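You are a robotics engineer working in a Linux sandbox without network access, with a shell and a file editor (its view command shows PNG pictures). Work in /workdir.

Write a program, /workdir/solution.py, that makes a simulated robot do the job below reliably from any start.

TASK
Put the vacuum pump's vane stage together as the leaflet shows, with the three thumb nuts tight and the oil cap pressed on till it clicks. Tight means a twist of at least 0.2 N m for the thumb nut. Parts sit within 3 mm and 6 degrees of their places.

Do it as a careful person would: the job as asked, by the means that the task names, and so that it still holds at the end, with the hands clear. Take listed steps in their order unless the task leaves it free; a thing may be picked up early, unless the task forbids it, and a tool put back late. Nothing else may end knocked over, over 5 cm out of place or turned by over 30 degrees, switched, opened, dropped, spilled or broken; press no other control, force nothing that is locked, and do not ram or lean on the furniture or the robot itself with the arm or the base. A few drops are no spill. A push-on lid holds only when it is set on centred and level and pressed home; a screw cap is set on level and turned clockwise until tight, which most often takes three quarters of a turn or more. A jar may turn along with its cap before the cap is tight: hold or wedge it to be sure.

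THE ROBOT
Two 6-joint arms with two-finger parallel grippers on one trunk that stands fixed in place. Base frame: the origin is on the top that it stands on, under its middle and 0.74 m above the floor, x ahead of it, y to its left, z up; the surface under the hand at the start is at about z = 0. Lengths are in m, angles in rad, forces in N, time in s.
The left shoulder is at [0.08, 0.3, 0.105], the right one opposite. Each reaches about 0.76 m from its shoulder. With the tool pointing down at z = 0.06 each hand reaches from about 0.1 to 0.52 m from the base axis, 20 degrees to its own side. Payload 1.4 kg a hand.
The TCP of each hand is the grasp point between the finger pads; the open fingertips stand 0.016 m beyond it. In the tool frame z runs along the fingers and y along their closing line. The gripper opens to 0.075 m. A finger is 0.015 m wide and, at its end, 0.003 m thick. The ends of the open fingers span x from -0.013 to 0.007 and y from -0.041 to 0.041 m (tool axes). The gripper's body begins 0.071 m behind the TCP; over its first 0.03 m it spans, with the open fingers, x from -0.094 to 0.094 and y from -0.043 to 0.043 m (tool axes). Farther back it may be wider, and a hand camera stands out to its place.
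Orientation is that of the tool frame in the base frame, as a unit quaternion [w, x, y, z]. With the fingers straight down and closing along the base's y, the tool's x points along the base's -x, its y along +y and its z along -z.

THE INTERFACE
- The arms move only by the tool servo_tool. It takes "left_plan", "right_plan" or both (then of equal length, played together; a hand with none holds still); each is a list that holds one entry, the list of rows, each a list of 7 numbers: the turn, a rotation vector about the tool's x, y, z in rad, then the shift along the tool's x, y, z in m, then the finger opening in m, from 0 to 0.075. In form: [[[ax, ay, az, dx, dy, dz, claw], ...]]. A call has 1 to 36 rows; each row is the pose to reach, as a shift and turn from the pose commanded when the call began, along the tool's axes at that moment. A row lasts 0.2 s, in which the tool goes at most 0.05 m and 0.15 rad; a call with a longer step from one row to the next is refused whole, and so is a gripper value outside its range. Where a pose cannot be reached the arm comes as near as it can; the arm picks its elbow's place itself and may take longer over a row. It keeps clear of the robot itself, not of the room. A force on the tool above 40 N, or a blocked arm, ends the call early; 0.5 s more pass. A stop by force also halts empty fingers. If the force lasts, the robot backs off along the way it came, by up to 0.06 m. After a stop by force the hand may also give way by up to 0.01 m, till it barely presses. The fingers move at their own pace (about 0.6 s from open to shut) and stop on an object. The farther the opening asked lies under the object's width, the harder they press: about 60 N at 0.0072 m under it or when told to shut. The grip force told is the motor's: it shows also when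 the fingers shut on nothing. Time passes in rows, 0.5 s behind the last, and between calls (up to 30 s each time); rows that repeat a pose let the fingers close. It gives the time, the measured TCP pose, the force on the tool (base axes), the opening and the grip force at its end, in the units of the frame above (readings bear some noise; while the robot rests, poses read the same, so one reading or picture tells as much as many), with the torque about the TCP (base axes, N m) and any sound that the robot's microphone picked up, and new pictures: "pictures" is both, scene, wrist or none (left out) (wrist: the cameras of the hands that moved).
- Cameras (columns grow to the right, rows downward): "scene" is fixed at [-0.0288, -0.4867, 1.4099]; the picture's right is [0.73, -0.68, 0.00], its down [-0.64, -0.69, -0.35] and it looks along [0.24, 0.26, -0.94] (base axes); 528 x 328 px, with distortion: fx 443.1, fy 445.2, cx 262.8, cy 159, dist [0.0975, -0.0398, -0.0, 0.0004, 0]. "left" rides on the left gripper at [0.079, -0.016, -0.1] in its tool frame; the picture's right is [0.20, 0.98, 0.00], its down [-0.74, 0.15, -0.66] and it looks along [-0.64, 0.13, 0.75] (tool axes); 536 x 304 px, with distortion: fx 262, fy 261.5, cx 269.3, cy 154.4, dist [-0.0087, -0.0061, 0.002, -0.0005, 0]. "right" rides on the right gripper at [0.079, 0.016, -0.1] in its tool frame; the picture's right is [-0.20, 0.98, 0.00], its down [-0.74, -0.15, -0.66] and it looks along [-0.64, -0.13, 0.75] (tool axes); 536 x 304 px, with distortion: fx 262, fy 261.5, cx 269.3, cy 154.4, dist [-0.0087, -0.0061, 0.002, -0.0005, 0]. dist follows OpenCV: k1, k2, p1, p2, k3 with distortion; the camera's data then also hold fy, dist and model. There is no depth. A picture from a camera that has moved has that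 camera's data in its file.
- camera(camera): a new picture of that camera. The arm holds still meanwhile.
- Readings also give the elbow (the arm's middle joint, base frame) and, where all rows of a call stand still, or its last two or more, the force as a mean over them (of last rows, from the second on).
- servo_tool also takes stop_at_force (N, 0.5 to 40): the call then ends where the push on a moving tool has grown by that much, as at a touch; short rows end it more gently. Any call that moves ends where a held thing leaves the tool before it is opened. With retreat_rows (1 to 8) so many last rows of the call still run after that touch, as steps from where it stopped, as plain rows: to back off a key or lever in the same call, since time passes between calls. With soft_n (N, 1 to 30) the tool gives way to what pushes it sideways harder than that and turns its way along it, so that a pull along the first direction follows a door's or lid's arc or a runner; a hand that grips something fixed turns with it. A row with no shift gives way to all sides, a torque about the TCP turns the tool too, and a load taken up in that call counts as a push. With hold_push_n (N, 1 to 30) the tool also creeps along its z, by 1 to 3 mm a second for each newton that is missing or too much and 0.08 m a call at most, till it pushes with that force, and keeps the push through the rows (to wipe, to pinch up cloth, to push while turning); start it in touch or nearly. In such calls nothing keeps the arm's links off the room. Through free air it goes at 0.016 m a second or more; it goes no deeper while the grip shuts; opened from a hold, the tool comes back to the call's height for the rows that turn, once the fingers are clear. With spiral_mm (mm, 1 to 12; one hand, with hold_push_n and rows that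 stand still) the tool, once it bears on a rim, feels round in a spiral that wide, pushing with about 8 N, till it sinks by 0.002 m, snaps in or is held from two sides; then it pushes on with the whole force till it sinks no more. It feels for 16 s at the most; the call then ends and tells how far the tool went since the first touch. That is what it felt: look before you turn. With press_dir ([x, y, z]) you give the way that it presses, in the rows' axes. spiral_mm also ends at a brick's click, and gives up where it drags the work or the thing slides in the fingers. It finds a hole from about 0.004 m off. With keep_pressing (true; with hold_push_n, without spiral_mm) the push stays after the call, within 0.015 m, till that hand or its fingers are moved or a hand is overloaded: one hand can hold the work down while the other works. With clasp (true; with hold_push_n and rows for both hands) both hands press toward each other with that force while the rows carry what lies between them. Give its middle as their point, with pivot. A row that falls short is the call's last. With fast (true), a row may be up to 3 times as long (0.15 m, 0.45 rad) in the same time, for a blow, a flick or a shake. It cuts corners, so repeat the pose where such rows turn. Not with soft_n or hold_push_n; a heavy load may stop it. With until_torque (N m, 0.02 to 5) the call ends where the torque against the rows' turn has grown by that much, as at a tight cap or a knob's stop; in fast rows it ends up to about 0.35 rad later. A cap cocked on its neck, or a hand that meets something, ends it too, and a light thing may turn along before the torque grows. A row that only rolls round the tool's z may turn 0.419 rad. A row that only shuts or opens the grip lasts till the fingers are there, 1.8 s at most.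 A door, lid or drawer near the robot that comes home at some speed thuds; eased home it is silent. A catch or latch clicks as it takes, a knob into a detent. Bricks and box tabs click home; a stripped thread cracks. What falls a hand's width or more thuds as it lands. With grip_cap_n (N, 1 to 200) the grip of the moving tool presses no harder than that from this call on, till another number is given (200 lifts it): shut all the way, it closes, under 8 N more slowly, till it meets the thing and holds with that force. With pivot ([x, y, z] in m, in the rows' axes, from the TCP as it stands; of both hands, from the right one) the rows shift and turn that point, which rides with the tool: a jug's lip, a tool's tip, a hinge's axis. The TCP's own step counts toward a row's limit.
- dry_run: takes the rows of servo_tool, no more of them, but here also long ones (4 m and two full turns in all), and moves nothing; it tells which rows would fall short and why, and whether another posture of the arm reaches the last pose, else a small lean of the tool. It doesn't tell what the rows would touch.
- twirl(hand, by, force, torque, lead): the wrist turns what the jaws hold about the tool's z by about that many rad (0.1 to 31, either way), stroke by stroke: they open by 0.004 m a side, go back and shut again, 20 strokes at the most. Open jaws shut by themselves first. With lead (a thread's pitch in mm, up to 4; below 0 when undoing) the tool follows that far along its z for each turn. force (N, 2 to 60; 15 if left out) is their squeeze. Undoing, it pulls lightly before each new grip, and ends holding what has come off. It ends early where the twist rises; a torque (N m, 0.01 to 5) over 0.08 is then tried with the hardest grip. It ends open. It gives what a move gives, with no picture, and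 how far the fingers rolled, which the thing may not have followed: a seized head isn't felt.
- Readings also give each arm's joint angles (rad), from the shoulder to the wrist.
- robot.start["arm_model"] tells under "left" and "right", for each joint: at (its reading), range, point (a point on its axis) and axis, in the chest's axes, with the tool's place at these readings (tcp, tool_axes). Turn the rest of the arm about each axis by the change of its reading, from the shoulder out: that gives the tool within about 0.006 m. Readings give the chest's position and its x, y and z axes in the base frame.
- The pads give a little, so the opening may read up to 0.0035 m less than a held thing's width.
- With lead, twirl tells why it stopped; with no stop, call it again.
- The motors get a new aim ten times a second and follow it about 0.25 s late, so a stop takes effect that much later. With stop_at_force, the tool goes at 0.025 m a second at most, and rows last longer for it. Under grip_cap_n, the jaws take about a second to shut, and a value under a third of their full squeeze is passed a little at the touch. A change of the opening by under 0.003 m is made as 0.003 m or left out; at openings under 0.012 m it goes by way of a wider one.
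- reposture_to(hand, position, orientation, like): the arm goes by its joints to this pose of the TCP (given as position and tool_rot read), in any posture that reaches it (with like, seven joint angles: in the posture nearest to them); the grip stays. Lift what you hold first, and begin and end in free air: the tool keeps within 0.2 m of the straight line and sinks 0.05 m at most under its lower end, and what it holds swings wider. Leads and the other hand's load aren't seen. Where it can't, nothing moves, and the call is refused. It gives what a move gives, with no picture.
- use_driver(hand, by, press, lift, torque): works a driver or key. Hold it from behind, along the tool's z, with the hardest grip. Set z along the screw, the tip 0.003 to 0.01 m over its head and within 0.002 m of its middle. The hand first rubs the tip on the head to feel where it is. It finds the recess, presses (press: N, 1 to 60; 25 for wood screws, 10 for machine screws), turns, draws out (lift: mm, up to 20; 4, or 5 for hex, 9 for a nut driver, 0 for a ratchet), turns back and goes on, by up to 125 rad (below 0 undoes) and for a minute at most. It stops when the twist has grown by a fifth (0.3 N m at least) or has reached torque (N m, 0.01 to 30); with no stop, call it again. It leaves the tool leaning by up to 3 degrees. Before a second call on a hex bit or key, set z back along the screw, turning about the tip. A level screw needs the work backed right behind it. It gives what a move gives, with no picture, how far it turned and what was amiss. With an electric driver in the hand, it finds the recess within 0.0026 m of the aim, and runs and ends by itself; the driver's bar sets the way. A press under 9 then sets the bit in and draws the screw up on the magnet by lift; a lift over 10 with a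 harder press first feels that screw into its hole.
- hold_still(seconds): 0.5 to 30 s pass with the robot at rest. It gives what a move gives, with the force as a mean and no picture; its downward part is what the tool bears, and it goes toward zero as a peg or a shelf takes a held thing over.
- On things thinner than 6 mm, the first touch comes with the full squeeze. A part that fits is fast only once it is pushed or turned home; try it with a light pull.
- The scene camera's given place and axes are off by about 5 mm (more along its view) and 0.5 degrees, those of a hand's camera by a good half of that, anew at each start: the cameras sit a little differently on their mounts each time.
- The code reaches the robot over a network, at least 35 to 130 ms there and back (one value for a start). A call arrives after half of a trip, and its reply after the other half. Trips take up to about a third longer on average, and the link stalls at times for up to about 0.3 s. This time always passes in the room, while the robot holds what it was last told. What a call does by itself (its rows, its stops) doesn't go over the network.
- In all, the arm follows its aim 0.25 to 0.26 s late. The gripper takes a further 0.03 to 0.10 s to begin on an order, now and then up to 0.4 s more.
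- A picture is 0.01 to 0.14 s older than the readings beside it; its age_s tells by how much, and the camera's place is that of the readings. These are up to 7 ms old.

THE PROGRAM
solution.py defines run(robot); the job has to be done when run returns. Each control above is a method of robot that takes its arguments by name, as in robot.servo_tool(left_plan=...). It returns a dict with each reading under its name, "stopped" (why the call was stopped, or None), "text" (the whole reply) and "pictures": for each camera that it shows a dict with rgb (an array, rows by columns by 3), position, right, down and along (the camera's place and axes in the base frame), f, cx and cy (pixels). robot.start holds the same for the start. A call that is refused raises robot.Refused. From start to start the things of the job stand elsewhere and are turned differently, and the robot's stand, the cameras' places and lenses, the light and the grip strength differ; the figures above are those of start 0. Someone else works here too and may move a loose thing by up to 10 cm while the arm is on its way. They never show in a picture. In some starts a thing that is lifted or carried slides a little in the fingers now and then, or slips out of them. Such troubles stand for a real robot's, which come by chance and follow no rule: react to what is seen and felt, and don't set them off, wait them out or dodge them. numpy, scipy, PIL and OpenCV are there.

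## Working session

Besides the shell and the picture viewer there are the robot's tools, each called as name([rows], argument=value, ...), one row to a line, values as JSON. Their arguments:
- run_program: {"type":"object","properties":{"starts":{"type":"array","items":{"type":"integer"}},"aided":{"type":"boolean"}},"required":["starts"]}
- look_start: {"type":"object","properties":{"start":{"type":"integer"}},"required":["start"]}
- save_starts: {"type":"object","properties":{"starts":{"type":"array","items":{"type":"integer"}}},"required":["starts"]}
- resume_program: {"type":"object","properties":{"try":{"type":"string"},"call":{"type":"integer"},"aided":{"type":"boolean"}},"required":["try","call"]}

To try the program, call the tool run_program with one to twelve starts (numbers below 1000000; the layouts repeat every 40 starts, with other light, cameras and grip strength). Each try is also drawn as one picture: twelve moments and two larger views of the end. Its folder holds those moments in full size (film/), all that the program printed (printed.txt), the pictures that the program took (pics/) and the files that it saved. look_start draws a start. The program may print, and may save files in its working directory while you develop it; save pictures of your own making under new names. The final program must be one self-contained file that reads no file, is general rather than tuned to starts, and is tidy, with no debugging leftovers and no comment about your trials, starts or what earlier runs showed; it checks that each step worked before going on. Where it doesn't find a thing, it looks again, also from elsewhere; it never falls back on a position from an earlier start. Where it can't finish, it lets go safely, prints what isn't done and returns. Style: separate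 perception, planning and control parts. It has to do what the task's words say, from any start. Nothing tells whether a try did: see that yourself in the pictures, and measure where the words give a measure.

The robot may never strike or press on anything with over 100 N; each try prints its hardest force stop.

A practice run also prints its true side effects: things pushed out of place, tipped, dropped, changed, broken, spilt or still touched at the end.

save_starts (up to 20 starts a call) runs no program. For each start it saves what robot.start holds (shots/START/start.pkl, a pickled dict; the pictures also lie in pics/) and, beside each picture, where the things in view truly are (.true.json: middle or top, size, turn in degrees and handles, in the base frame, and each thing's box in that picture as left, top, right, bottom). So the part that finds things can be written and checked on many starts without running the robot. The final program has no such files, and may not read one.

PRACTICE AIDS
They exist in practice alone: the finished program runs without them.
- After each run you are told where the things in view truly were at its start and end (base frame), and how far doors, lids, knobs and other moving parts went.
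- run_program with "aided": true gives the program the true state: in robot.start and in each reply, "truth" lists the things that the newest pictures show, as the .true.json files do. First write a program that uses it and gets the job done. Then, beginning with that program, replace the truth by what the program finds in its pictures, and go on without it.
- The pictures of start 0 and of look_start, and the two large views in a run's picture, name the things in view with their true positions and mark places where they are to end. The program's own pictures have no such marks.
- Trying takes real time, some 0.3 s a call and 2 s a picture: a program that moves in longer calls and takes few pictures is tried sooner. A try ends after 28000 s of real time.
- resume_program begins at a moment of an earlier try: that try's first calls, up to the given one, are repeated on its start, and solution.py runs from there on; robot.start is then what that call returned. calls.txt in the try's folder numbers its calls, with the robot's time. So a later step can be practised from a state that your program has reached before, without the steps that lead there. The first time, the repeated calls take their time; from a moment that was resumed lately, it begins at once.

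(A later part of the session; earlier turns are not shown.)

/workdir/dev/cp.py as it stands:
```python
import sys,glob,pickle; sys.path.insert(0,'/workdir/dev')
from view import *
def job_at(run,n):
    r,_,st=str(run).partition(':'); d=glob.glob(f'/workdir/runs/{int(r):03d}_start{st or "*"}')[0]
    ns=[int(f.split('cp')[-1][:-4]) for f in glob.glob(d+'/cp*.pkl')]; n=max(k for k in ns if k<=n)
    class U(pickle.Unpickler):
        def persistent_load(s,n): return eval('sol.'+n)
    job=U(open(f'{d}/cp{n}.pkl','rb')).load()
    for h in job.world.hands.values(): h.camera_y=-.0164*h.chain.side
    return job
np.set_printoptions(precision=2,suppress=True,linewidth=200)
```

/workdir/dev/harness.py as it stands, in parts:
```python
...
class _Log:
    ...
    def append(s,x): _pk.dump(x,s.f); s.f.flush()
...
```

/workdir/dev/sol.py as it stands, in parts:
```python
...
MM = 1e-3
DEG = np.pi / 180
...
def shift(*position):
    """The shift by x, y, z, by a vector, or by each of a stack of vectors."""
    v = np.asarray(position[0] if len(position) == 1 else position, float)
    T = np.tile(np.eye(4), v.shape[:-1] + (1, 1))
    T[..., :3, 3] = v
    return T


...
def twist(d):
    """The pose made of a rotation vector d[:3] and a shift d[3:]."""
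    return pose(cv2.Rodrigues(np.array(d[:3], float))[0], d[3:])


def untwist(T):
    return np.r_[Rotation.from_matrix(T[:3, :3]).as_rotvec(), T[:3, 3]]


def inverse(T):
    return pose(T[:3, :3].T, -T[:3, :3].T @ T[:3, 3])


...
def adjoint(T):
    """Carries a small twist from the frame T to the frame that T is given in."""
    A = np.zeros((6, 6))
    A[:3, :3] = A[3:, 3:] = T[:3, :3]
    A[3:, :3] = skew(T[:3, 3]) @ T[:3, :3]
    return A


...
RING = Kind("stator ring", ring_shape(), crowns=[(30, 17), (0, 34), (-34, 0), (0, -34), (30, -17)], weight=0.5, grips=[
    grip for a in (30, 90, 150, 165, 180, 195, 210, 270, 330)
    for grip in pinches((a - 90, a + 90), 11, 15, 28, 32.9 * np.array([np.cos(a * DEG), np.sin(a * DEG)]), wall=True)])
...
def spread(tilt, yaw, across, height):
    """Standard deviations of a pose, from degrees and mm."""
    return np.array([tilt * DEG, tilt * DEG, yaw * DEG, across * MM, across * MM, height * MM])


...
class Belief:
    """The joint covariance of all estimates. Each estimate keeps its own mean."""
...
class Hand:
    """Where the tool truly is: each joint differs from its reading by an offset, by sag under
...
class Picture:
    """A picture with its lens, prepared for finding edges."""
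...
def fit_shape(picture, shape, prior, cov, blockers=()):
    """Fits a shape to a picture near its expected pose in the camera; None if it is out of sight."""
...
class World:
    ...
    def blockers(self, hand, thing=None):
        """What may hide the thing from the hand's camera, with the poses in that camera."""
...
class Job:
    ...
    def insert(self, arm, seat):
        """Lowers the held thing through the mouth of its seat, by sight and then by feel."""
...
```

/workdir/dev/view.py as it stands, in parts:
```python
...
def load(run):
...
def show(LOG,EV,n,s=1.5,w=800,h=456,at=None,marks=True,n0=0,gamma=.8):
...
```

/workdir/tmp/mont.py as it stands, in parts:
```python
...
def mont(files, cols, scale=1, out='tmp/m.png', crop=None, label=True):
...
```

View /workdir/tmp/a.png

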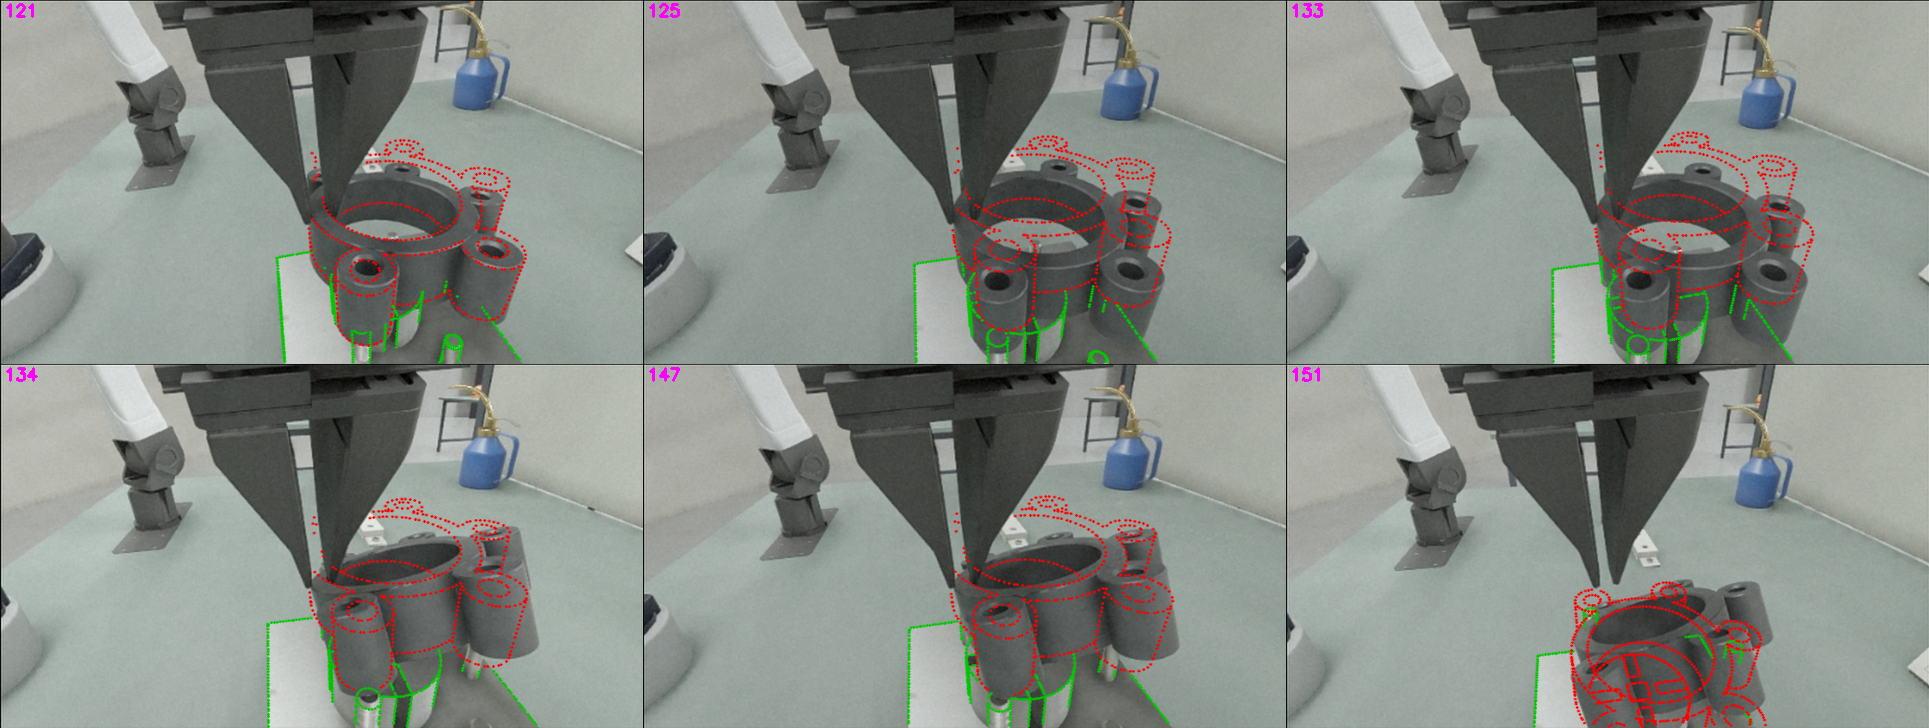

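```bash
cd /workdir && sed -n '/^class Picture/,/^class Belief/p' src/30_perception.py; sed -n '/^class Hand/,$p' src/30_perception.py; grep -n "^def \|^class " src/30_perception.py; cat dev/view.py | head -60
```

```text
class Picture:
    """A picture with its lens, prepared for finding edges."""

    def __init__(self, data, covered_rows=0):
        self.rgb = data["rgb"].astype(np.float32)
        self.focal = np.float32([data["f"], data.get("fy", data["f"])])
        self.centre = np.float32([data["cx"], data["cy"]])
        self.dist = np.float32(data.get("dist", np.zeros(5)))
        self.size = np.array([self.rgb.shape[1], self.rgb.shape[0] - covered_rows])
        r, g, b = np.moveaxis(self.rgb, 2, 0)
        self.channels = np.dstack([cv2.GaussianBlur((r + g + b) / 3, (0, 0), 0.6),
                                   cv2.GaussianBlur(1.3 * (r - g), (0, 0), 0.9),
                                   cv2.GaussianBlur(0.4 * (r + g) - 0.8 * b, (0, 0), 0.9)])
        self.slopes = [cv2.Sobel(self.channels, -1, *d) / 8 for d in ((1, 0), (0, 1))]
        self.grain = max(0.6, float(np.median(norm(self.slopes[0]))))
        self.maps = {}

    def project(self, points):
        p = points[..., :2] / np.maximum(points[..., 2:], 1e-3)
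        x, y = p[..., 0], p[..., 1]
        k1, k2, p1, p2, _ = self.dist
        r2 = np.minimum(x * x + y * y, 2.0)
        k = 1 + k1 * r2 + k2 * r2 * r2
        bent = np.stack([x * k + 2 * p1 * x * y + p2 * (r2 + 2 * x * x), y * k + p1 * (r2 + 2 * y * y) + 2 * p2 * x * y], -1)
        return bent * self.focal + self.centre

    def shows(self, uv, border=2):
        return ((uv > border) & (uv < self.size - 1 - border)).all(-1)

    def sample(self, image, uv, interpolation=cv2.INTER_LINEAR):
        return cv2.remap(image, uv.astype(np.float32), None, interpolation, borderMode=cv2.BORDER_REPLICATE)

    def mask(self, colour):
        return colour(*cv2.split(cv2.GaussianBlur(self.rgb, (0, 0), 1.0))).astype(np.uint8)

    def shows_colour(self, colour, spots):
        """Whether a fair share of some spots, given in the camera's frame, have a colour close by."""
        u, v = np.moveaxis(np.clip(self.project(spots) + 0.5, 0, self.size - 1).astype(int), -1, 0)
        return cv2.dilate(self.mask(colour), np.ones((5, 5)))[v, u].mean(-1) > 0.7

    def nearest_edges(self, uv, normals, reach):
        """The offset of the best edge along each normal, and its weight from 0 (none) to 1."""
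        offsets = np.arange(-reach - 1, reach + 1.01, 0.5)
        beside = np.c_[-normals[:, 1], normals[:, 0]]
        line = uv[:, None] + offsets[:, None] * normals[:, None]
        profile = sum(self.sample(self.channels, line + k * beside[:, None], cv2.INTER_CUBIC) for k in (-1, 0, 1)) / 3
        slope = norm(profile[:, 2:] - profile[:, :-2])
        before, peak, after, offsets = slope[:, :-2], slope[:, 1:-1], slope[:, 2:], offsets[2:-2]
        is_edge = (peak >= before) & (peak > after) & (peak > 2 * self.grain)
        merit = is_edge * np.sqrt(peak) * np.exp(-0.5 * (offsets / (0.7 * reach)) ** 2)
        best = np.arange(len(uv)), merit.argmax(1)
        a, b, c = before[best], peak[best], after[best]
        return (offsets[best[1]] + 0.25 * (a - c) / np.minimum(a - 2 * b + c, -1e-6),
                is_edge[best] * b / (b + 4 * self.grain))

    def edge_maps(self, blur):
        """For eight directions of the normal: how much each pixel looks like such an edge."""
        if None not in self.maps:
            across = [norm(self.slopes[0] * np.cos(a) + self.slopes[1] * np.sin(a)) for a in np.arange(8) * np.pi / 8]
            strength = [np.maximum(across[k] - across[k - 4], 0).astype(np.float32) for k in range(8)]
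            self.maps[None] = [s / (s + 4 * self.grain) for s in strength]
        if blur not in self.maps:
            box = np.ones((2 * int(blur / 1.5) + 1,) * 2)
            maps = np.array([cv2.GaussianBlur(cv2.dilate(m, box), (0, 0), 0.7 * blur) for m in self.maps[None]])
            maps[:, [0, self.size[1] - 1]] = maps[:, :, [0, -1]] = 0.15
            self.maps[blur] = maps
        return self.maps[blur]

    def edge_score(self, uv, normals, blur):
        """The mean of the edge maps over the last axis of the points."""
        direction = np.round(np.arctan2(normals[..., 1], normals[..., 0]) * 8 / np.pi).astype(int) % 8
        u, v = (np.clip(uv[..., k] + 0.5, 0, self.size[k] - 1).astype(int) for k in (0, 1))
        return self.edge_maps(blur)[direction, v, u].mean(-1)


class Outline:
    """The edges of a shape that a picture should show when the shape has the pose T in the camera.
    Blockers are other shapes with their poses in the camera."""

    def __init__(self, picture, shape, T, blockers=(), most=700):
        self.picture = picture
        eye = inverse(T)[:3, 3]
        points, tangents = shape.edges(eye)
        seen = apply(T, points)
        uv = picture.project(seen)
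        length = norm(picture.project(seen + MM * tangents @ T[:3, :3].T) - uv) * (seen[:, 2] > 0.03) * picture.shows(uv)
        self.spacing = max(2.0, length.sum() / most)
        chosen = np.flatnonzero(np.diff(np.floor(np.cumsum(length) / self.spacing), prepend=0))
        chosen = chosen[~shape.hides(points[chosen], eye, -0.2 * MM)]
        for other, pose_of_other in blockers:
            into = inverse(pose_of_other)
            chosen = chosen[~other.hides(apply(into, seen[chosen]), into[:3, 3], 0.7 * MM)]
        self.points, self.tangents = points[chosen], tangents[chosen]
        self.length = len(chosen) * self.spacing

    def at(self, T):
        """Pixels, unit normals, and how the pixels move with a small twist of the shape."""
        seen = apply(T, self.points)
        depth = np.maximum(seen[:, 2], 0.02)
        lens = np.zeros((len(seen), 2, 3))
        lens[:, 0, 0] = lens[:, 1, 1] = 1
        lens[:, :, 2] = -seen[:, :2] / depth[:, None]
        by_shift = (lens * self.picture.focal[:, None] / depth[:, None, None]) @ T[:3, :3]
        along = unit(np.einsum("nij,nj->ni", by_shift, self.tangents))
        by_turn = np.cross(self.points[:, None], by_shift)
        return self.picture.project(seen), np.c_[along[:, 1], -along[:, 0]], np.concatenate([by_turn, by_shift], 2)

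    def search(self, T, cov, count=3):
        """The few poses, within the spread cov about T, that lay the outline best on edges."""
        uv, normals, J = (a[::max(1, len(self.points) // 160)] for a in self.at(T))
        root = np.linalg.cholesky(cov + 1e-12 * np.eye(6))
        _, pixels, ways = np.linalg.svd(np.einsum("ni,nij->nj", normals, J @ root) / np.sqrt(len(uv)), full_matrices=False)
        step = 1.5
        while np.prod(2 * np.floor(3.2 * pixels / step) + 1) > 60000:
            step *= 1.1
        axes = [np.arange(-n, n + 1) * step / max(p, 1e-9) for p, n in zip(pixels, np.floor(3.2 * pixels / step))]
        grid = np.stack(np.meshgrid(*axes), -1).reshape(-1, len(axes))
        grid = grid[norm(grid) < 3.5]
        twists = grid @ ways @ root.T
        score = np.concatenate([self.picture.edge_score(uv + np.tensordot(twists[batch], J, (1, 2)), normals, round(step / 1.5))
                                for batch in batches(len(grid), 500)]) * (1 - 0.012 * norm(grid) ** 2)
        found, least = [], 0.85 * score.max()
        while len(found) < count and score.max() >= least:
            best = score.argmax()
            found.append(T @ twist(twists[best]))
            score[norm((grid - grid[best]) * pixels) < 1.6 * step] = -1
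        return found

    def refine(self, T, prior, cov, reaches):
        """Pulls the outline onto the edges nearby; the prior pose holds it with the spread cov."""
        stiffness = np.linalg.inv(cov + 1e-12 * np.eye(6))
        for reach in reaches:
            uv, normals, J = self.at(T)
            offsets, weights = self.picture.nearest_edges(uv, normals, reach)
            J = np.einsum("ni,nij->nj", normals, J)
            step = np.zeros(6)
            for _ in range(2):
                robust = weights / (1 + ((offsets - J @ step) / (0.3 * reach)) ** 2)
                information = J.T @ (J * robust[:, None]) * self.spacing
                pull = J.T @ (robust * offsets) * self.spacing
                step = np.linalg.solve(information + stiffness, pull + stiffness @ untwist(inverse(T) @ prior))
            T = T @ twist(step)
        support = np.mean(np.minimum(1.5 * weights, 1) * np.exp(-0.5 * ((offsets - J @ step) / 0.6) ** 2))
        return Sighting(T, information, pull - information @ step, support, self.length)


class Sighting:
    """A pose fitted to a picture: how well it is pinned down, and what share of the outline agrees."""

    def __init__(self, T, information, pull, support, length):
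        soften = np.linalg.inv(np.eye(6) + information * spread(0.06, 0.06, 0.08, 0.08) ** 2)
        self.T, self.information, self.pull = T, soften @ information, soften @ pull
        self.support, self.length = support, length

    def surprise(self, prior, cov):
        """How badly this disagrees with a prior pose of the spread cov (a chi-square)."""
        miss = untwist(inverse(prior) @ self.T)
        return miss @ np.linalg.solve(np.eye(6) + self.information @ cov, self.information @ miss)


def fit_shape(picture, shape, prior, cov, blockers=()):
    """Fits a shape to a picture near its expected pose in the camera; None if it is out of sight."""
    outline = Outline(picture, shape, prior, blockers)
    if outline.length < 24:
        return None
    tries = [outline.refine(T, prior, cov, (3, 2)) for T in outline.search(prior, cov)]
    best = max(tries, key=lambda t: t.support - t.surprise(prior, cov) / outline.length)
    outline = Outline(picture, shape, best.T, blockers)
    return outline.refine(best.T, prior, cov, (2, 1.5, 1.5)) if outline.length >= 24 else None


def room_in_view(points):
    """How far points (in the frame of a hand's camera) lie inside the part of its view that the
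    shut fingers leave free."""
    x, y, z = np.moveaxis(points, -1, 0)
    past_fingers = np.maximum(0.85 * abs(x) - 0.53 * (y + 0.2 * z), -y - 0.2 * z)
    return np.minimum.reduce([z - abs(x), y + 0.58 * z, 0.4 * z - y, past_fingers])


def scan(picture, camera, shape, rest, places, yaws, count):
    """The few placements of a resting shape that lay its upper edges best on edges of the picture."""
    eye = apply(inverse(rest), 10 * Z[None])[0]
    points, tangents = shape.edges(eye)
    upper = np.flatnonzero(~shape.hides(points + 3 * MM * unit(eye), eye, 0.1 * MM))
    upper = upper[np.argsort(np.arange(len(upper)) * 0.618 % 1)]
    into, turns = inverse(camera), spin(Z, yaws) @ rest
    offsets = (apply(turns, points[upper]) @ into[:3, :3].T).astype(np.float32)
    ways = (tangents[upper] @ np.swapaxes(into[:3, :3] @ turns[:, :3, :3], 1, 2)).astype(np.float32)
    origins = apply(into, places).astype(np.float32)
    place, yaw = np.divmod(np.arange(len(places) * len(yaws), dtype=np.int32), len(yaws))
    for used, kept in ((6, 60000), (20, 4000), (150, 1000)):
        scores = []
        for batch in batches(len(place), 40000 // used):
            seen, way = origins[place[batch], None] + offsets[yaw[batch], :used], ways[yaw[batch], :used]
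            along = way[..., :2] * seen[..., 2:] - seen[..., :2] * way[..., 2:]
            scores.append(picture.edge_score(picture.project(seen), along[..., ::-1] * np.float32([1, -1]), 2))
        score = np.concatenate(scores)
        best = np.flatnonzero(score >= np.quantile(score, max(0.0, 1 - kept / len(score))))
        best = best[np.argsort(-score[best])]
        place, yaw = place[best], yaw[best]
    found = []
    while len(found) < count and len(place):
        found.append(shift(places[place[0]]) @ turns[yaw[0]])
        turned = abs((yaws[yaw] - yaws[yaw[0]] + np.pi) % (2 * np.pi) - np.pi)
        other = (norm(places[place] - places[place[0]]) > 0.008 + 0.1 * shape.radius) | (turned > 0.4)
        place, yaw = place[other], yaw[other]
    return found


def lying_pins(picture, camera):
    """The poses of pins that lie on the table. Their sides mirror it, but a bright streak runs along each."""
    found = []
    for border in cv2.findContours(picture.mask(glinting), cv2.RETR_LIST, cv2.CHAIN_APPROX_NONE)[0]:
        rays = np.c_[(border[:, 0] - picture.centre) / picture.focal, np.ones(len(border))] @ camera[:3, :3].T
        points = camera[:3, 3] + rays * (0.006 - camera[2, 3]) / np.minimum(rays[:, 2:], -0.1)
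        (x, y), (a, b), degrees = cv2.minAreaRect(np.float32(points[:, :2]))
        if 0.029 < max(a, b) < 0.039 and min(a, b) < 0.0095 and picture.shows(border).all():
            found.append(shift(x, y, 0) @ spin(Z, -((90 * (a > b) - degrees) % 180) * DEG) @ PIN.rests[1])
    return found
class Hand:
    """Where the tool truly is: each joint differs from its reading by an offset, by sag under
    weight and by some slack that changes as the arm moves."""

    SLACK = np.full(6, 2.5e-3)

    def __init__(self, belief, name):
        side = 1 if name == "left" else -1
        self.belief, self.name, self.chain = belief, name, Chain(side)
        self.slot, self.errors = belief.add(self, 18), np.zeros((3, 6))
        belief.loosen(self.slot, np.r_[np.full(6, 0.04), np.full(6, 0.04), self.SLACK])
        self.q, self.gap, self.held, self.held_gap, self.finger_looks = np.zeros(6), 0.075, None, 0.0, 0
        axes = Rotation.from_matrix(np.array([[0.203 * side, 0.9792, 0], [-0.7385, 0.1531 * side, -0.6567],
                                              [-0.643, 0.1333 * side, 0.7542]]).T).as_matrix()
        self.camera_y = -0.0164 * side
        self.camera = Frame(belief, self, pose(axes, [0.0787, self.camera_y, -0.1002]), spread(0.25, 0.25, 2.7, 2.7))

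    def correct(self, step):
        self.errors += step.reshape(3, 6)

    def moved_to(self, q):
        keep = np.exp(-(abs(q - self.q) + 0.02 * np.tanh(norm(q - self.q) / 0.01)) / 0.25)
        self.errors[2] *= keep
        self.belief.loosen(self.slot[12:], self.SLACK * np.sqrt(1 - keep ** 2), keep)
        self.q = q

    def levers(self, q):
        """On each joint: the lever of the gripper's own weight, and the moment of its load in kg m."""
        own = self.chain.lever(q, (-0.035, 0, -0.1))
        if self.held is None:
            return own, 0 * own
        return own, self.held.kind.weight * self.chain.lever(q, self.held.local[:3, 3] + 0.012 * self.held.local[:3, 2])

    def strain(self, q):
        own, load = self.levers(q)
        return own + load / 0.7

    def error(self, q):
        return self.errors[0] + self.errors[1] * self.strain(q) + self.errors[2]

    def pose_at(self, q):
        return self.chain.tool(q + self.error(q))

    def pose(self):
        return self.pose_at(self.q)

    def joints_for(self, T):
        """The joint readings at which the tool truly has the pose (or poses) T."""
        true = self.chain.joints(T)
        return true - self.error(true - self.error(true))

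    def jacobian(self, q=None):
        q = self.q if q is None else q
        J = np.zeros((6, len(self.belief.cov)))
        by_joint = self.chain.jacobian(q + self.error(q), np.zeros(3))
        J[:, self.slot] = np.c_[by_joint, by_joint * self.strain(q), by_joint]
< truncated lines 276-296 >
...is(self.rgb, 2, 0)
        self.channels = np.dstack([cv2.GaussianBlur((r + g + b) / 3, (0, 0), 0.6),
                                   cv2.GaussianBlur(1.3 * (r - g), (0, 0), 0.9),
                                   cv2.GaussianBlur(0.4 * (r + g) - 0.8 * b, (0, 0), 0.9)])
        self.slopes = [cv2.Sobel(self.channels, -1, *d) / 8 for d in ((1, 0), (0, 1))]
        self.grain = max(0.6, float(np.median(norm(self.slopes[0]))))
        self.maps = {}

    def project(self, points):
        p = points[..., :2] / np.maximum(points[..., 2:], 1e-3)
        x, y = p[..., 0], p[..., 1]
        k1, k2, p1, p2, _ = self.dist
        r2 = np.minimum(x * x + y * y, 2.0)
        k = 1 + k1 * r2 + k2 * r2 * r2
        bent = np.stack([x * k + 2 * p1 * x * y + p2 * (r2 + 2 * x * x), y * k + p1 * (r2 + 2 * y * y) + 2 * p2 * x * y], -1)
        return bent * self.focal + self.centre

    def shows(self, uv, border=2):
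        return ((uv > border) & (uv < self.size - 1 - border)).all(-1)

    def sample(self, image, uv, interpolation=cv2.INTER_LINEAR):
        return cv2.remap(image, uv.astype(np.float32), None, interpolation, borderMode=cv2.BORDER_REPLICATE)

    def mask(self, colour):
        return colour(*cv2.split(cv2.GaussianBlur(self.rgb, (0, 0), 1.0))).astype(np.uint8)

    def shows_colour(self, colour, spots):
        """Whether a fair share of some spots, given in the camera's frame, have a colour close by."""
        u, v = np.moveaxis(np.clip(self.project(spots) + 0.5, 0, self.size - 1).astype(int), -1, 0)
        return cv2.dilate(self.mask(colour), np.ones((5, 5)))[v, u].mean(-1) > 0.7

    def nearest_edges(self, uv, normals, reach):
        """The offset of the best edge along each normal, and its weight from 0 (none) to 1."""
        offsets = np.arange(-reach - 1, reach + 1.01, 0.5)
        beside = np.c_[-normals[:, 1], normals[:, 0]]
        line = uv[:, None] + offsets[:, None] * normals[:, None]
        profile = sum(self.sample(self.channels, line + k * beside[:, None], cv2.INTER_CUBIC) for k in (-1, 0, 1)) / 3
        slope = norm(profile[:, 2:] - profile[:, :-2])
        before, peak, after, offsets = slope[:, :-2], slope[:, 1:-1], slope[:, 2:], offsets[2:-2]
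        is_edge = (peak >= before) & (peak > after) & (peak > 2 * self.grain)
        merit = is_edge * np.sqrt(peak) * np.exp(-0.5 * (offsets / (0.7 * reach)) ** 2)
        best = np.arange(len(uv)), merit.argmax(1)
        a, b, c = before[best], peak[best], after[best]
        return (offsets[best[1]] + 0.25 * (a - c) / np.minimum(a - 2 * b + c, -1e-6),
                is_edge[best] * b / (b + 4 * self.grain))

    def edge_maps(self, blur):
        """For eight directions of the normal: how much each pixel looks like such an edge."""
        if None not in self.maps:
            across = [norm(self.slopes[0] * np.cos(a) + self.slopes[1] * np.sin(a)) for a in np.arange(8) * np.pi / 8]
            strength = [np.maximum(across[k] - across[k - 4], 0).astype(np.float32) for k in range(8)]
            self.maps[None] = [s / (s + 4 * self.grain) for s in strength]
        if blur not in self.maps:
            box = np.ones((2 * int(blur / 1.5) + 1,) * 2)
            maps = np.array([cv2.GaussianBlur(cv2.dilate(m, box), (0, 0), 0.7 * blur) for m in self.maps[None]])
            maps[:, [0, self.size[1] - 1]] = maps[:, :, [0, -1]] = 0.15
            self.maps[blur] = maps
        return self.maps[blur]

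    def edge_score(self, uv, normals, blur):
        """The mean of the edge maps over the last axis of the points."""
        direction = np.round(np.arctan2(normals[..., 1], normals[..., 0]) * 8 / np.pi).astype(int) % 8
        u, v = (np.clip(uv[..., k] + 0.5, 0, self.size[k] - 1).astype(int) for k in (0, 1))
        return self.edge_maps(blur)[direction, v, u].mean(-1)


class Outline:
    """The edges of a shape that a picture should show when the shape has the pose T in the camera.
    Blockers are other shapes with their poses in the camera."""

    def __init__(self, picture, shape, T, blockers=(), most=700):
        self.picture = picture
        eye = inverse(T)[:3, 3]
        points, tangents = shape.edges(eye)
        seen = apply(T, points)
        uv = picture.project(seen)
        length = norm(picture.project(seen + MM * tangents @ T[:3, :3].T) - uv) * (seen[:, 2] > 0.03) * picture.shows(uv)
        self.spacing = max(2.0, length.sum() / most)
        chosen = np.flatnonzero(np.diff(np.floor(np.cumsum(length) / self.spacing), prepend=0))
        chosen = chosen[~shape.hides(points[chosen], eye, -0.2 * MM)]
        for other, pose_of_other in blockers:
            into = inverse(pose_of_other)
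            chosen = chosen[~other.hides(apply(into, seen[chosen]), into[:3, 3], 0.7 * MM)]
        self.points, self.tangents = points[chosen], tangents[chosen]
        self.length = len(chosen) * self.spacing

    def at(self, T):
        """Pixels, unit normals, and how the pixels move with a small twist of the shape."""
        seen = apply(T, self.points)
        depth = np.maximum(seen[:, 2], 0.02)
        lens = np.zeros((len(seen), 2, 3))
        lens[:, 0, 0] = lens[:, 1, 1] = 1
        lens[:, :, 2] = -seen[:, :2] / depth[:, None]
        by_shift = (lens * self.picture.focal[:, None] / depth[:, None, None]) @ T[:3, :3]
        along = unit(np.einsum("nij,nj->ni", by_shift, self.tangents))
        by_turn = np.cross(self.points[:, None], by_shift)
        return self.picture.project(seen), np.c_[along[:, 1], -along[:, 0]], np.concatenate([by_turn, by_shift], 2)

    def search(self, T, cov, count=3):
        """The few poses, within the spread cov about T, that lay the outline best on edges."""
        uv, normals, J = (a[::max(1, len(self.points) // 160)] for a in self.at(T))
        root = np.linalg.cholesky(cov + 1e-12 * np.eye(6))
        _, pixels, ways = np.linalg.svd(np.einsum("ni,nij->nj", normals, J @ root) / np.sqrt(len(uv)), full_matrices=False)
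        step = 1.5
        while np.prod(2 * np.floor(3.2 * pixels / step) + 1) > 60000:
            step *= 1.1
        axes = [np.arange(-n, n + 1) * step / max(p, 1e-9) for p, n in zip(pixels, np.floor(3.2 * pixels / step))]
        grid = np.stack(np.meshgrid(*axes), -1).reshape(-1, len(axes))
        grid = grid[norm(grid) < 3.5]
        twists = grid @ ways @ root.T
        score = np.concatenate([self.picture.edge_score(uv + np.tensordot(twists[batch], J, (1, 2)), normals, round(step / 1.5))
                                for batch in batches(len(grid), 500)]) * (1 - 0.012 * norm(grid) ** 2)
        found, least = [], 0.85 * score.max()
        while len(found) < count and score.max() >= least:
            best = score.argmax()
            found.append(T @ twist(twists[best]))
            score[norm((grid - grid[best]) * pixels) < 1.6 * step] = -1
        return found

    def refine(self, T, prior, cov, reaches):
        """Pulls the outline onto the edges nearby; the prior pose holds it with the spread cov."""
        stiffness = np.linalg.inv(cov + 1e-12 * np.eye(6))
        for reach in reaches:
            uv, normals, J = self.at(T)
            offsets, weights = self.picture.nearest_edges(uv, normals, reach)
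            J = np.einsum("ni,nij->nj", normals, J)
            step = np.zeros(6)
            for _ in range(2):
                robust = weights / (1 + ((offsets - J @ step) / (0.3 * reach)) ** 2)
                information = J.T @ (J * robust[:, None]) * self.spacing
                pull = J.T @ (robust * offsets) * self.spacing
                step = np.linalg.solve(information + stiffness, pull + stiffness @ untwist(inverse(T) @ prior))
            T = T @ twist(step)
        support = np.mean(np.minimum(1.5 * weights, 1) * np.exp(-0.5 * ((offsets - J @ step) / 0.6) ** 2))
        return Sighting(T, information, pull - information @ step, support, self.length)


class Sighting:
    """A pose fitted to a picture: how well it is pinned down, and what share of the outline agrees."""

    def __init__(self, T, information, pull, support, length):
        soften = np.linalg.inv(np.eye(6) + information * spread(0.06, 0.06, 0.08, 0.08) ** 2)
        self.T, self.information, self.pull = T, soften @ information, soften @ pull
        self.support, self.length = support, length

    def surprise(self, prior, cov):
        """How badly this disagrees with a prior pose of the spread cov (a chi-square)."""
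        miss = untwist(inverse(prior) @ self.T)
        return miss @ np.linalg.solve(np.eye(6) + self.information @ cov, self.information @ miss)


def fit_shape(picture, shape, prior, cov, blockers=()):
    """Fits a shape to a picture near its expected pose in the camera; None if it is out of sight."""
    outline = Outline(picture, shape, prior, blockers)
    if outline.length < 24:
        return None
    tries = [outline.refine(T, prior, cov, (3, 2)) for T in outline.search(prior, cov)]
    best = max(tries, key=lambda t: t.support - t.surprise(prior, cov) / outline.length)
    outline = Outline(picture, shape, best.T, blockers)
    return outline.refine(best.T, prior, cov, (2, 1.5, 1.5)) if outline.length >= 24 else None


def room_in_view(points):
    """How far points (in the frame of a hand's camera) lie inside the part of its view that the
    shut fingers leave free."""
    x, y, z = np.moveaxis(points, -1, 0)
    past_fingers = np.maximum(0.85 * abs(x) - 0.53 * (y + 0.2 * z), -y - 0.2 * z)
    return np.minimum.reduce([z - abs(x), y + 0.58 * z, 0.4 * z - y, past_fingers])


def scan(picture, camera, shape, rest, places, yaws, count):
    """The few placements of a resting shape that lay its upper edges best on edges of the picture."""
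    eye = apply(inverse(rest), 10 * Z[None])[0]
    points, tangents = shape.edges(eye)
    upper = np.flatnonzero(~shape.hides(points + 3 * MM * unit(eye), eye, 0.1 * MM))
    upper = upper[np.argsort(np.arange(len(upper)) * 0.618 % 1)]
    into, turns = inverse(camera), spin(Z, yaws) @ rest
    offsets = (apply(turns, points[upper]) @ into[:3, :3].T).astype(np.float32)
    ways = (tangents[upper] @ np.swapaxes(into[:3, :3] @ turns[:, :3, :3], 1, 2)).astype(np.float32)
    origins = apply(into, places).astype(np.float32)
    place, yaw = np.divmod(np.arange(len(places) * len(yaws), dtype=np.int32), len(yaws))
    for used, kept in ((6, 60000), (20, 4000), (150, 1000)):
        scores = []
        for batch in batches(len(place), 40000 // used):
            seen, way = origins[place[batch], None] + offsets[yaw[batch], :used], ways[yaw[batch], :used]
            along = way[..., :2] * seen[..., 2:] - seen[..., :2] * way[..., 2:]
            scores.append(picture.edge_score(picture.project(seen), along[..., ::-1] * np.float32([1, -1]), 2))
        score = np.concatenate(scores)
        best = np.flatnonzero(score >= np.quantile(score, max(0.0, 1 - kept / len(score))))
        best = best[np.argsort(-score[best])]
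        place, yaw = place[best], yaw[best]
    found = []
    while len(found) < count and len(place):
        found.append(shift(places[place[0]]) @ turns[yaw[0]])
        turned = abs((yaws[yaw] - yaws[yaw[0]] + np.pi) % (2 * np.pi) - np.pi)
        other = (norm(places[place] - places[place[0]]) > 0.008 + 0.1 * shape.radius) | (turned > 0.4)
        place, yaw = place[other], yaw[other]
    return found


def lying_pins(picture, camera):
    """The poses of pins that lie on the table. Their sides mirror it, but a bright streak runs along each."""
    found = []
    for border in cv2.findContours(picture.mask(glinting), cv2.RETR_LIST, cv2.CHAIN_APPROX_NONE)[0]:
        rays = np.c_[(border[:, 0] - picture.centre) / picture.focal, np.ones(len(border))] @ camera[:3, :3].T
        points = camera[:3, 3] + rays * (0.006 - camera[2, 3]) / np.minimum(rays[:, 2:], -0.1)
        (x, y), (a, b), degrees = cv2.minAreaRect(np.float32(points[:, :2]))
        if 0.029 < max(a, b) < 0.039 and min(a, b) < 0.0095 and picture.shows(border).all():
            found.append(shift(x, y, 0) @ spin(Z, -((90 * (a > b) - degrees) % 180) * DEG) @ PIN.rests[1])
    return found
6:def spread(tilt, yaw, across, height):
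11:def level(T, sigma):
17:def batches(count, size):
21:class Belief:
58:class Frame:
88:class Hand:
155:class Picture:
230:class Outline:
301:class Sighting:
315:def fit_shape(picture, shape, prior, cov, blockers=()):
326:def room_in_view(points):
334:def scan(picture, camera, shape, rest, places, yaws, count):
364:def lying_pins(picture, camera):
import sys,pickle; sys.path.insert(0,'/workdir/dev'); sys.path.insert(0,'/workdir/tmp')
from sol import *
import sol
from mont import mont
KIND={v.name:v for v in vars(sol).values() if isinstance(v,Kind)}
def load(run):
    import glob
    r,_,st=str(run).partition(':')
    import os
    d=glob.glob(f'/workdir/runs/{int(r):03d}_start{st or "*"}')[0]
    if os.path.exists(d+'/log.pkl'): return pickle.load(open(d+'/log.pkl','rb'))
    def items(f):
        f=open(f,'rb'); out=[]
        while True:
            try: out.append(pickle.load(f))
            except Exception: return out
    LOG=items(d+'/calls.pkl'); LOG[0][1]['n0']=int(open(d+'/n0').read()) if os.path.exists(d+'/n0') else 0
    return LOG,items(d+'/events.pkl')
def picof(LOG,n):
    off=getattr(LOG,'off',0); P=LOG[n][2]['pictures']; h=[k for k in P if k!='scene'][0]; return P[h],h
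def blockers(e):
    return [((KIND[n].shape if n else finger_shape(e['gap'],-.0164 if e['hand']=='left' else .0164)),P) for n,P in e['blockers']]
def show(LOG,EV,n,s=1.5,w=800,h=456,at=None,marks=True,n0=0,gamma=.8):
    p,hand=picof(LOG,n-n0); pic=Picture(p,48); c=np.array([268,152.])
    E=[e for e in EV if e['ev']=='sight' and e['n']==n]
    if at is not None:
        c=pic.project(apply(inverse(Hand(Belief(),hand).camera.local),np.array([[0,0,at]])))[0]
    M=np.array([[-s,0,w/2+c[0]*s],[0,-s,h/2+c[1]*s]],float)
    im=cv2.warpAffine((255*(p['rgb'][:,:,::-1]/255.)**gamma).astype(np.uint8),M,(w,h),flags=cv2.INTER_LANCZOS4)
    for e in E if marks else []:
        o=Outline(pic,KIND[e['name']].shape,e['fit'],blockers(e))
        col=(0,0,255) if e['support']<.45 else (0,255,255) if e['held'] else (0,200,0)
        for u in o.at(e['fit'])[0]@M[:,:2].T+M[:,2]: cv2.circle(im,(int(u[0]*4),int(u[1]*4)),3,col,-1,cv2.LINE_AA,2)
    cv2.putText(im,str(n),(4,16),0,.55,(255,0,255),2); return im
if __name__=='__main__':
    import argparse
    a=argparse.ArgumentParser(); a.add_argument('run'); a.add_argument('ns',nargs='+',type=int); a.add_argument('-s',type=float,default=1.2); a.add_argument('-z',type=float); a.add_argument('-c',type=int,default=3); a.add_argument('-n',action='store_true'); a.add_argument('-W',type=int); a.add_argument('-H',type=int)
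    a=a.parse_args(); LOG,EV=load(a.run); n0=LOG[0][1].get('n0',0)
    w,h=(int(536*a.s),int(304*a.s)) if a.z is None else (a.W or 520,a.H or 420)
    mont([show(LOG,EV,n,a.s,w,h,None if a.z is None else a.z*MM,not a.n,n0) for n in a.ns],a.c,1,'/workdir/tmp/a.png')
```

```bash
cd /workdir && cat > tmp/held.py <<'EOF'
import sys,glob,pickle,collections; sys.path.insert(0,'/workdir/dev')
from cp import *
def items(f):
    f=open(f,'rb'); out=[]
    while True:
        try: out.append(pickle.load(f))
        except Exception: return out
S=collections.defaultdict(list); bad=[]
for d in sorted(glob.glob('/workdir/runs/0[3-9]*')):
    EV=items(d+'/events.pkl') if glob.glob(d+'/events.pkl') else []
    E=[e for e in EV if e['ev']=='sight' and e['held']]
    for e in E: S[e['name']].append(e['support'])
    b=[(e['n'],e['name'][-5:],round(float(e['support']),2)) for e in E if e['support']<.45]
    if b: print(d.split('/')[-1],len(b),[(x[0],x[2]) for x in b][:6],{x[1] for x in b})
for k,v in S.items(): print(k,len(v),np.quantile(v,[.01,.05,.25,.5,.9]))
EOF
python tmp/held.py | cut -c1-190
```

```text
033_start35 1 [(105, 0.43)] {'l pin'}
039_start40 14 [(121, 0.31), (123, 0.17), (125, 0.18), (127, 0.16), (129, 0.23), (131, 0.22)] {' ring'}
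dowel pin 662 [0.52 0.58 0.68 0.76 0.89]
rotor 303 [0.66 0.7  0.77 0.8  0.85]
stator ring 294 [0.18 0.51 0.59 0.63 0.66]
vane 560 [0.54 0.6  0.69 0.75 0.9 ]
end cover 182 [0.53 0.56 0.61 0.65 0.69]
thumb nut 462 [0.58 0.62 0.7  0.74 0.81]
oil cap 423 [0.58 0.68 0.74 0.78 0.92]
```

```bash
cd /workdir && cat > tmp/h2.py <<'EOF'
import sys,time; sys.path.insert(0,'/workdir/dev')
from cp import *
LOG,EV=load('39:40'); cam=Hand(Belief(),'right').camera.local
ims=[]
for n in (121,123,125,133,134,147):
    e=[e for e in EV if e['ev']=='sight' and e['n']==n and e['held']][0]
    pic=Picture(LOG[n][2]['pictures']['right'],48); T=e['prior']; local=cam@T; B=blockers(e)
    pads=inverse(local)@shift(0,0,.008); A=adjoint(pads)
    jolt=A@np.diag(np.square([0.04,0.07,0.03,1.5*MM,0.3*MM,2*MM]))@A.T
    t0=time.time(); R=[]
    for tilt,roll,z in itertools.product((-.3,0,.3),(-.15,0,.15),(0,.008)):
        P=T@pads@twist([roll,tilt,0,0,0,z])@inverse(pads)
        f=fit_shape(pic,RING.shape,P,jolt+np.diag(spread(.3,.3,.3,.3)**2),B)
        if f: R.append((f.support,tilt,roll,z,f))
    R.sort(key=lambda r:-r[0])
    print(n,round(time.time()-t0,1),[(round(float(r[0]),2),*r[1:4]) for r in R[:3]],untwist(inverse(T@pads)@R[0][4].T@pads)/np.repeat([DEG,MM],3))
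    e['fit']=R[0][4].T; e['support']=R[0][0]; ims.append(show(LOG,[e],n,1.2,643,364))
mont(ims,3,1,'/workdir/tmp/a.png')
EOF
python tmp/h2.py
```

```text
121 0.7 [(0.61, 0, 0, 0.008), (0.56, 0, -0.15, 0.008), (0.49, 0, -0.15, 0)] [-4.44  5.49  1.    3.92 -0.65  8.3 ]
123 0.6 [(0.38, 0, 0, 0.008), (0.31, 0, -0.15, 0.008), (0.3, -0.3, 0, 0.008)] [ 0.07 -2.02  3.76  4.24  0.14 10.68]
125 0.6 [(0.31, 0, 0, 0.008), (0.3, 0, -0.15, 0.008), (0.29, -0.3, -0.15, 0.008)] [ 0.73  4.76  2.43  2.16  0.11 12.86]
133 0.6 [(0.32, 0, 0, 0.008), (0.29, 0, -0.15, 0.008), (0.27, 0, -0.15, 0)] [-2.02  6.04  1.12  3.16 -0.59 11.73]
134 0.6 [(0.58, 0.3, 0.15, 0.008), (0.35, 0.3, 0, 0.008), (0.35, 0.3, 0.15, 0)] [10.89 23.26  3.04  4.06 -0.79 10.03]
147 0.7 [(0.55, 0.3, 0.15, 0.008), (0.42, 0.3, 0, 0.008), (0.33, 0.3, 0, 0)] [ 9.   21.47  0.99  4.54 -1.47 12.58]
```

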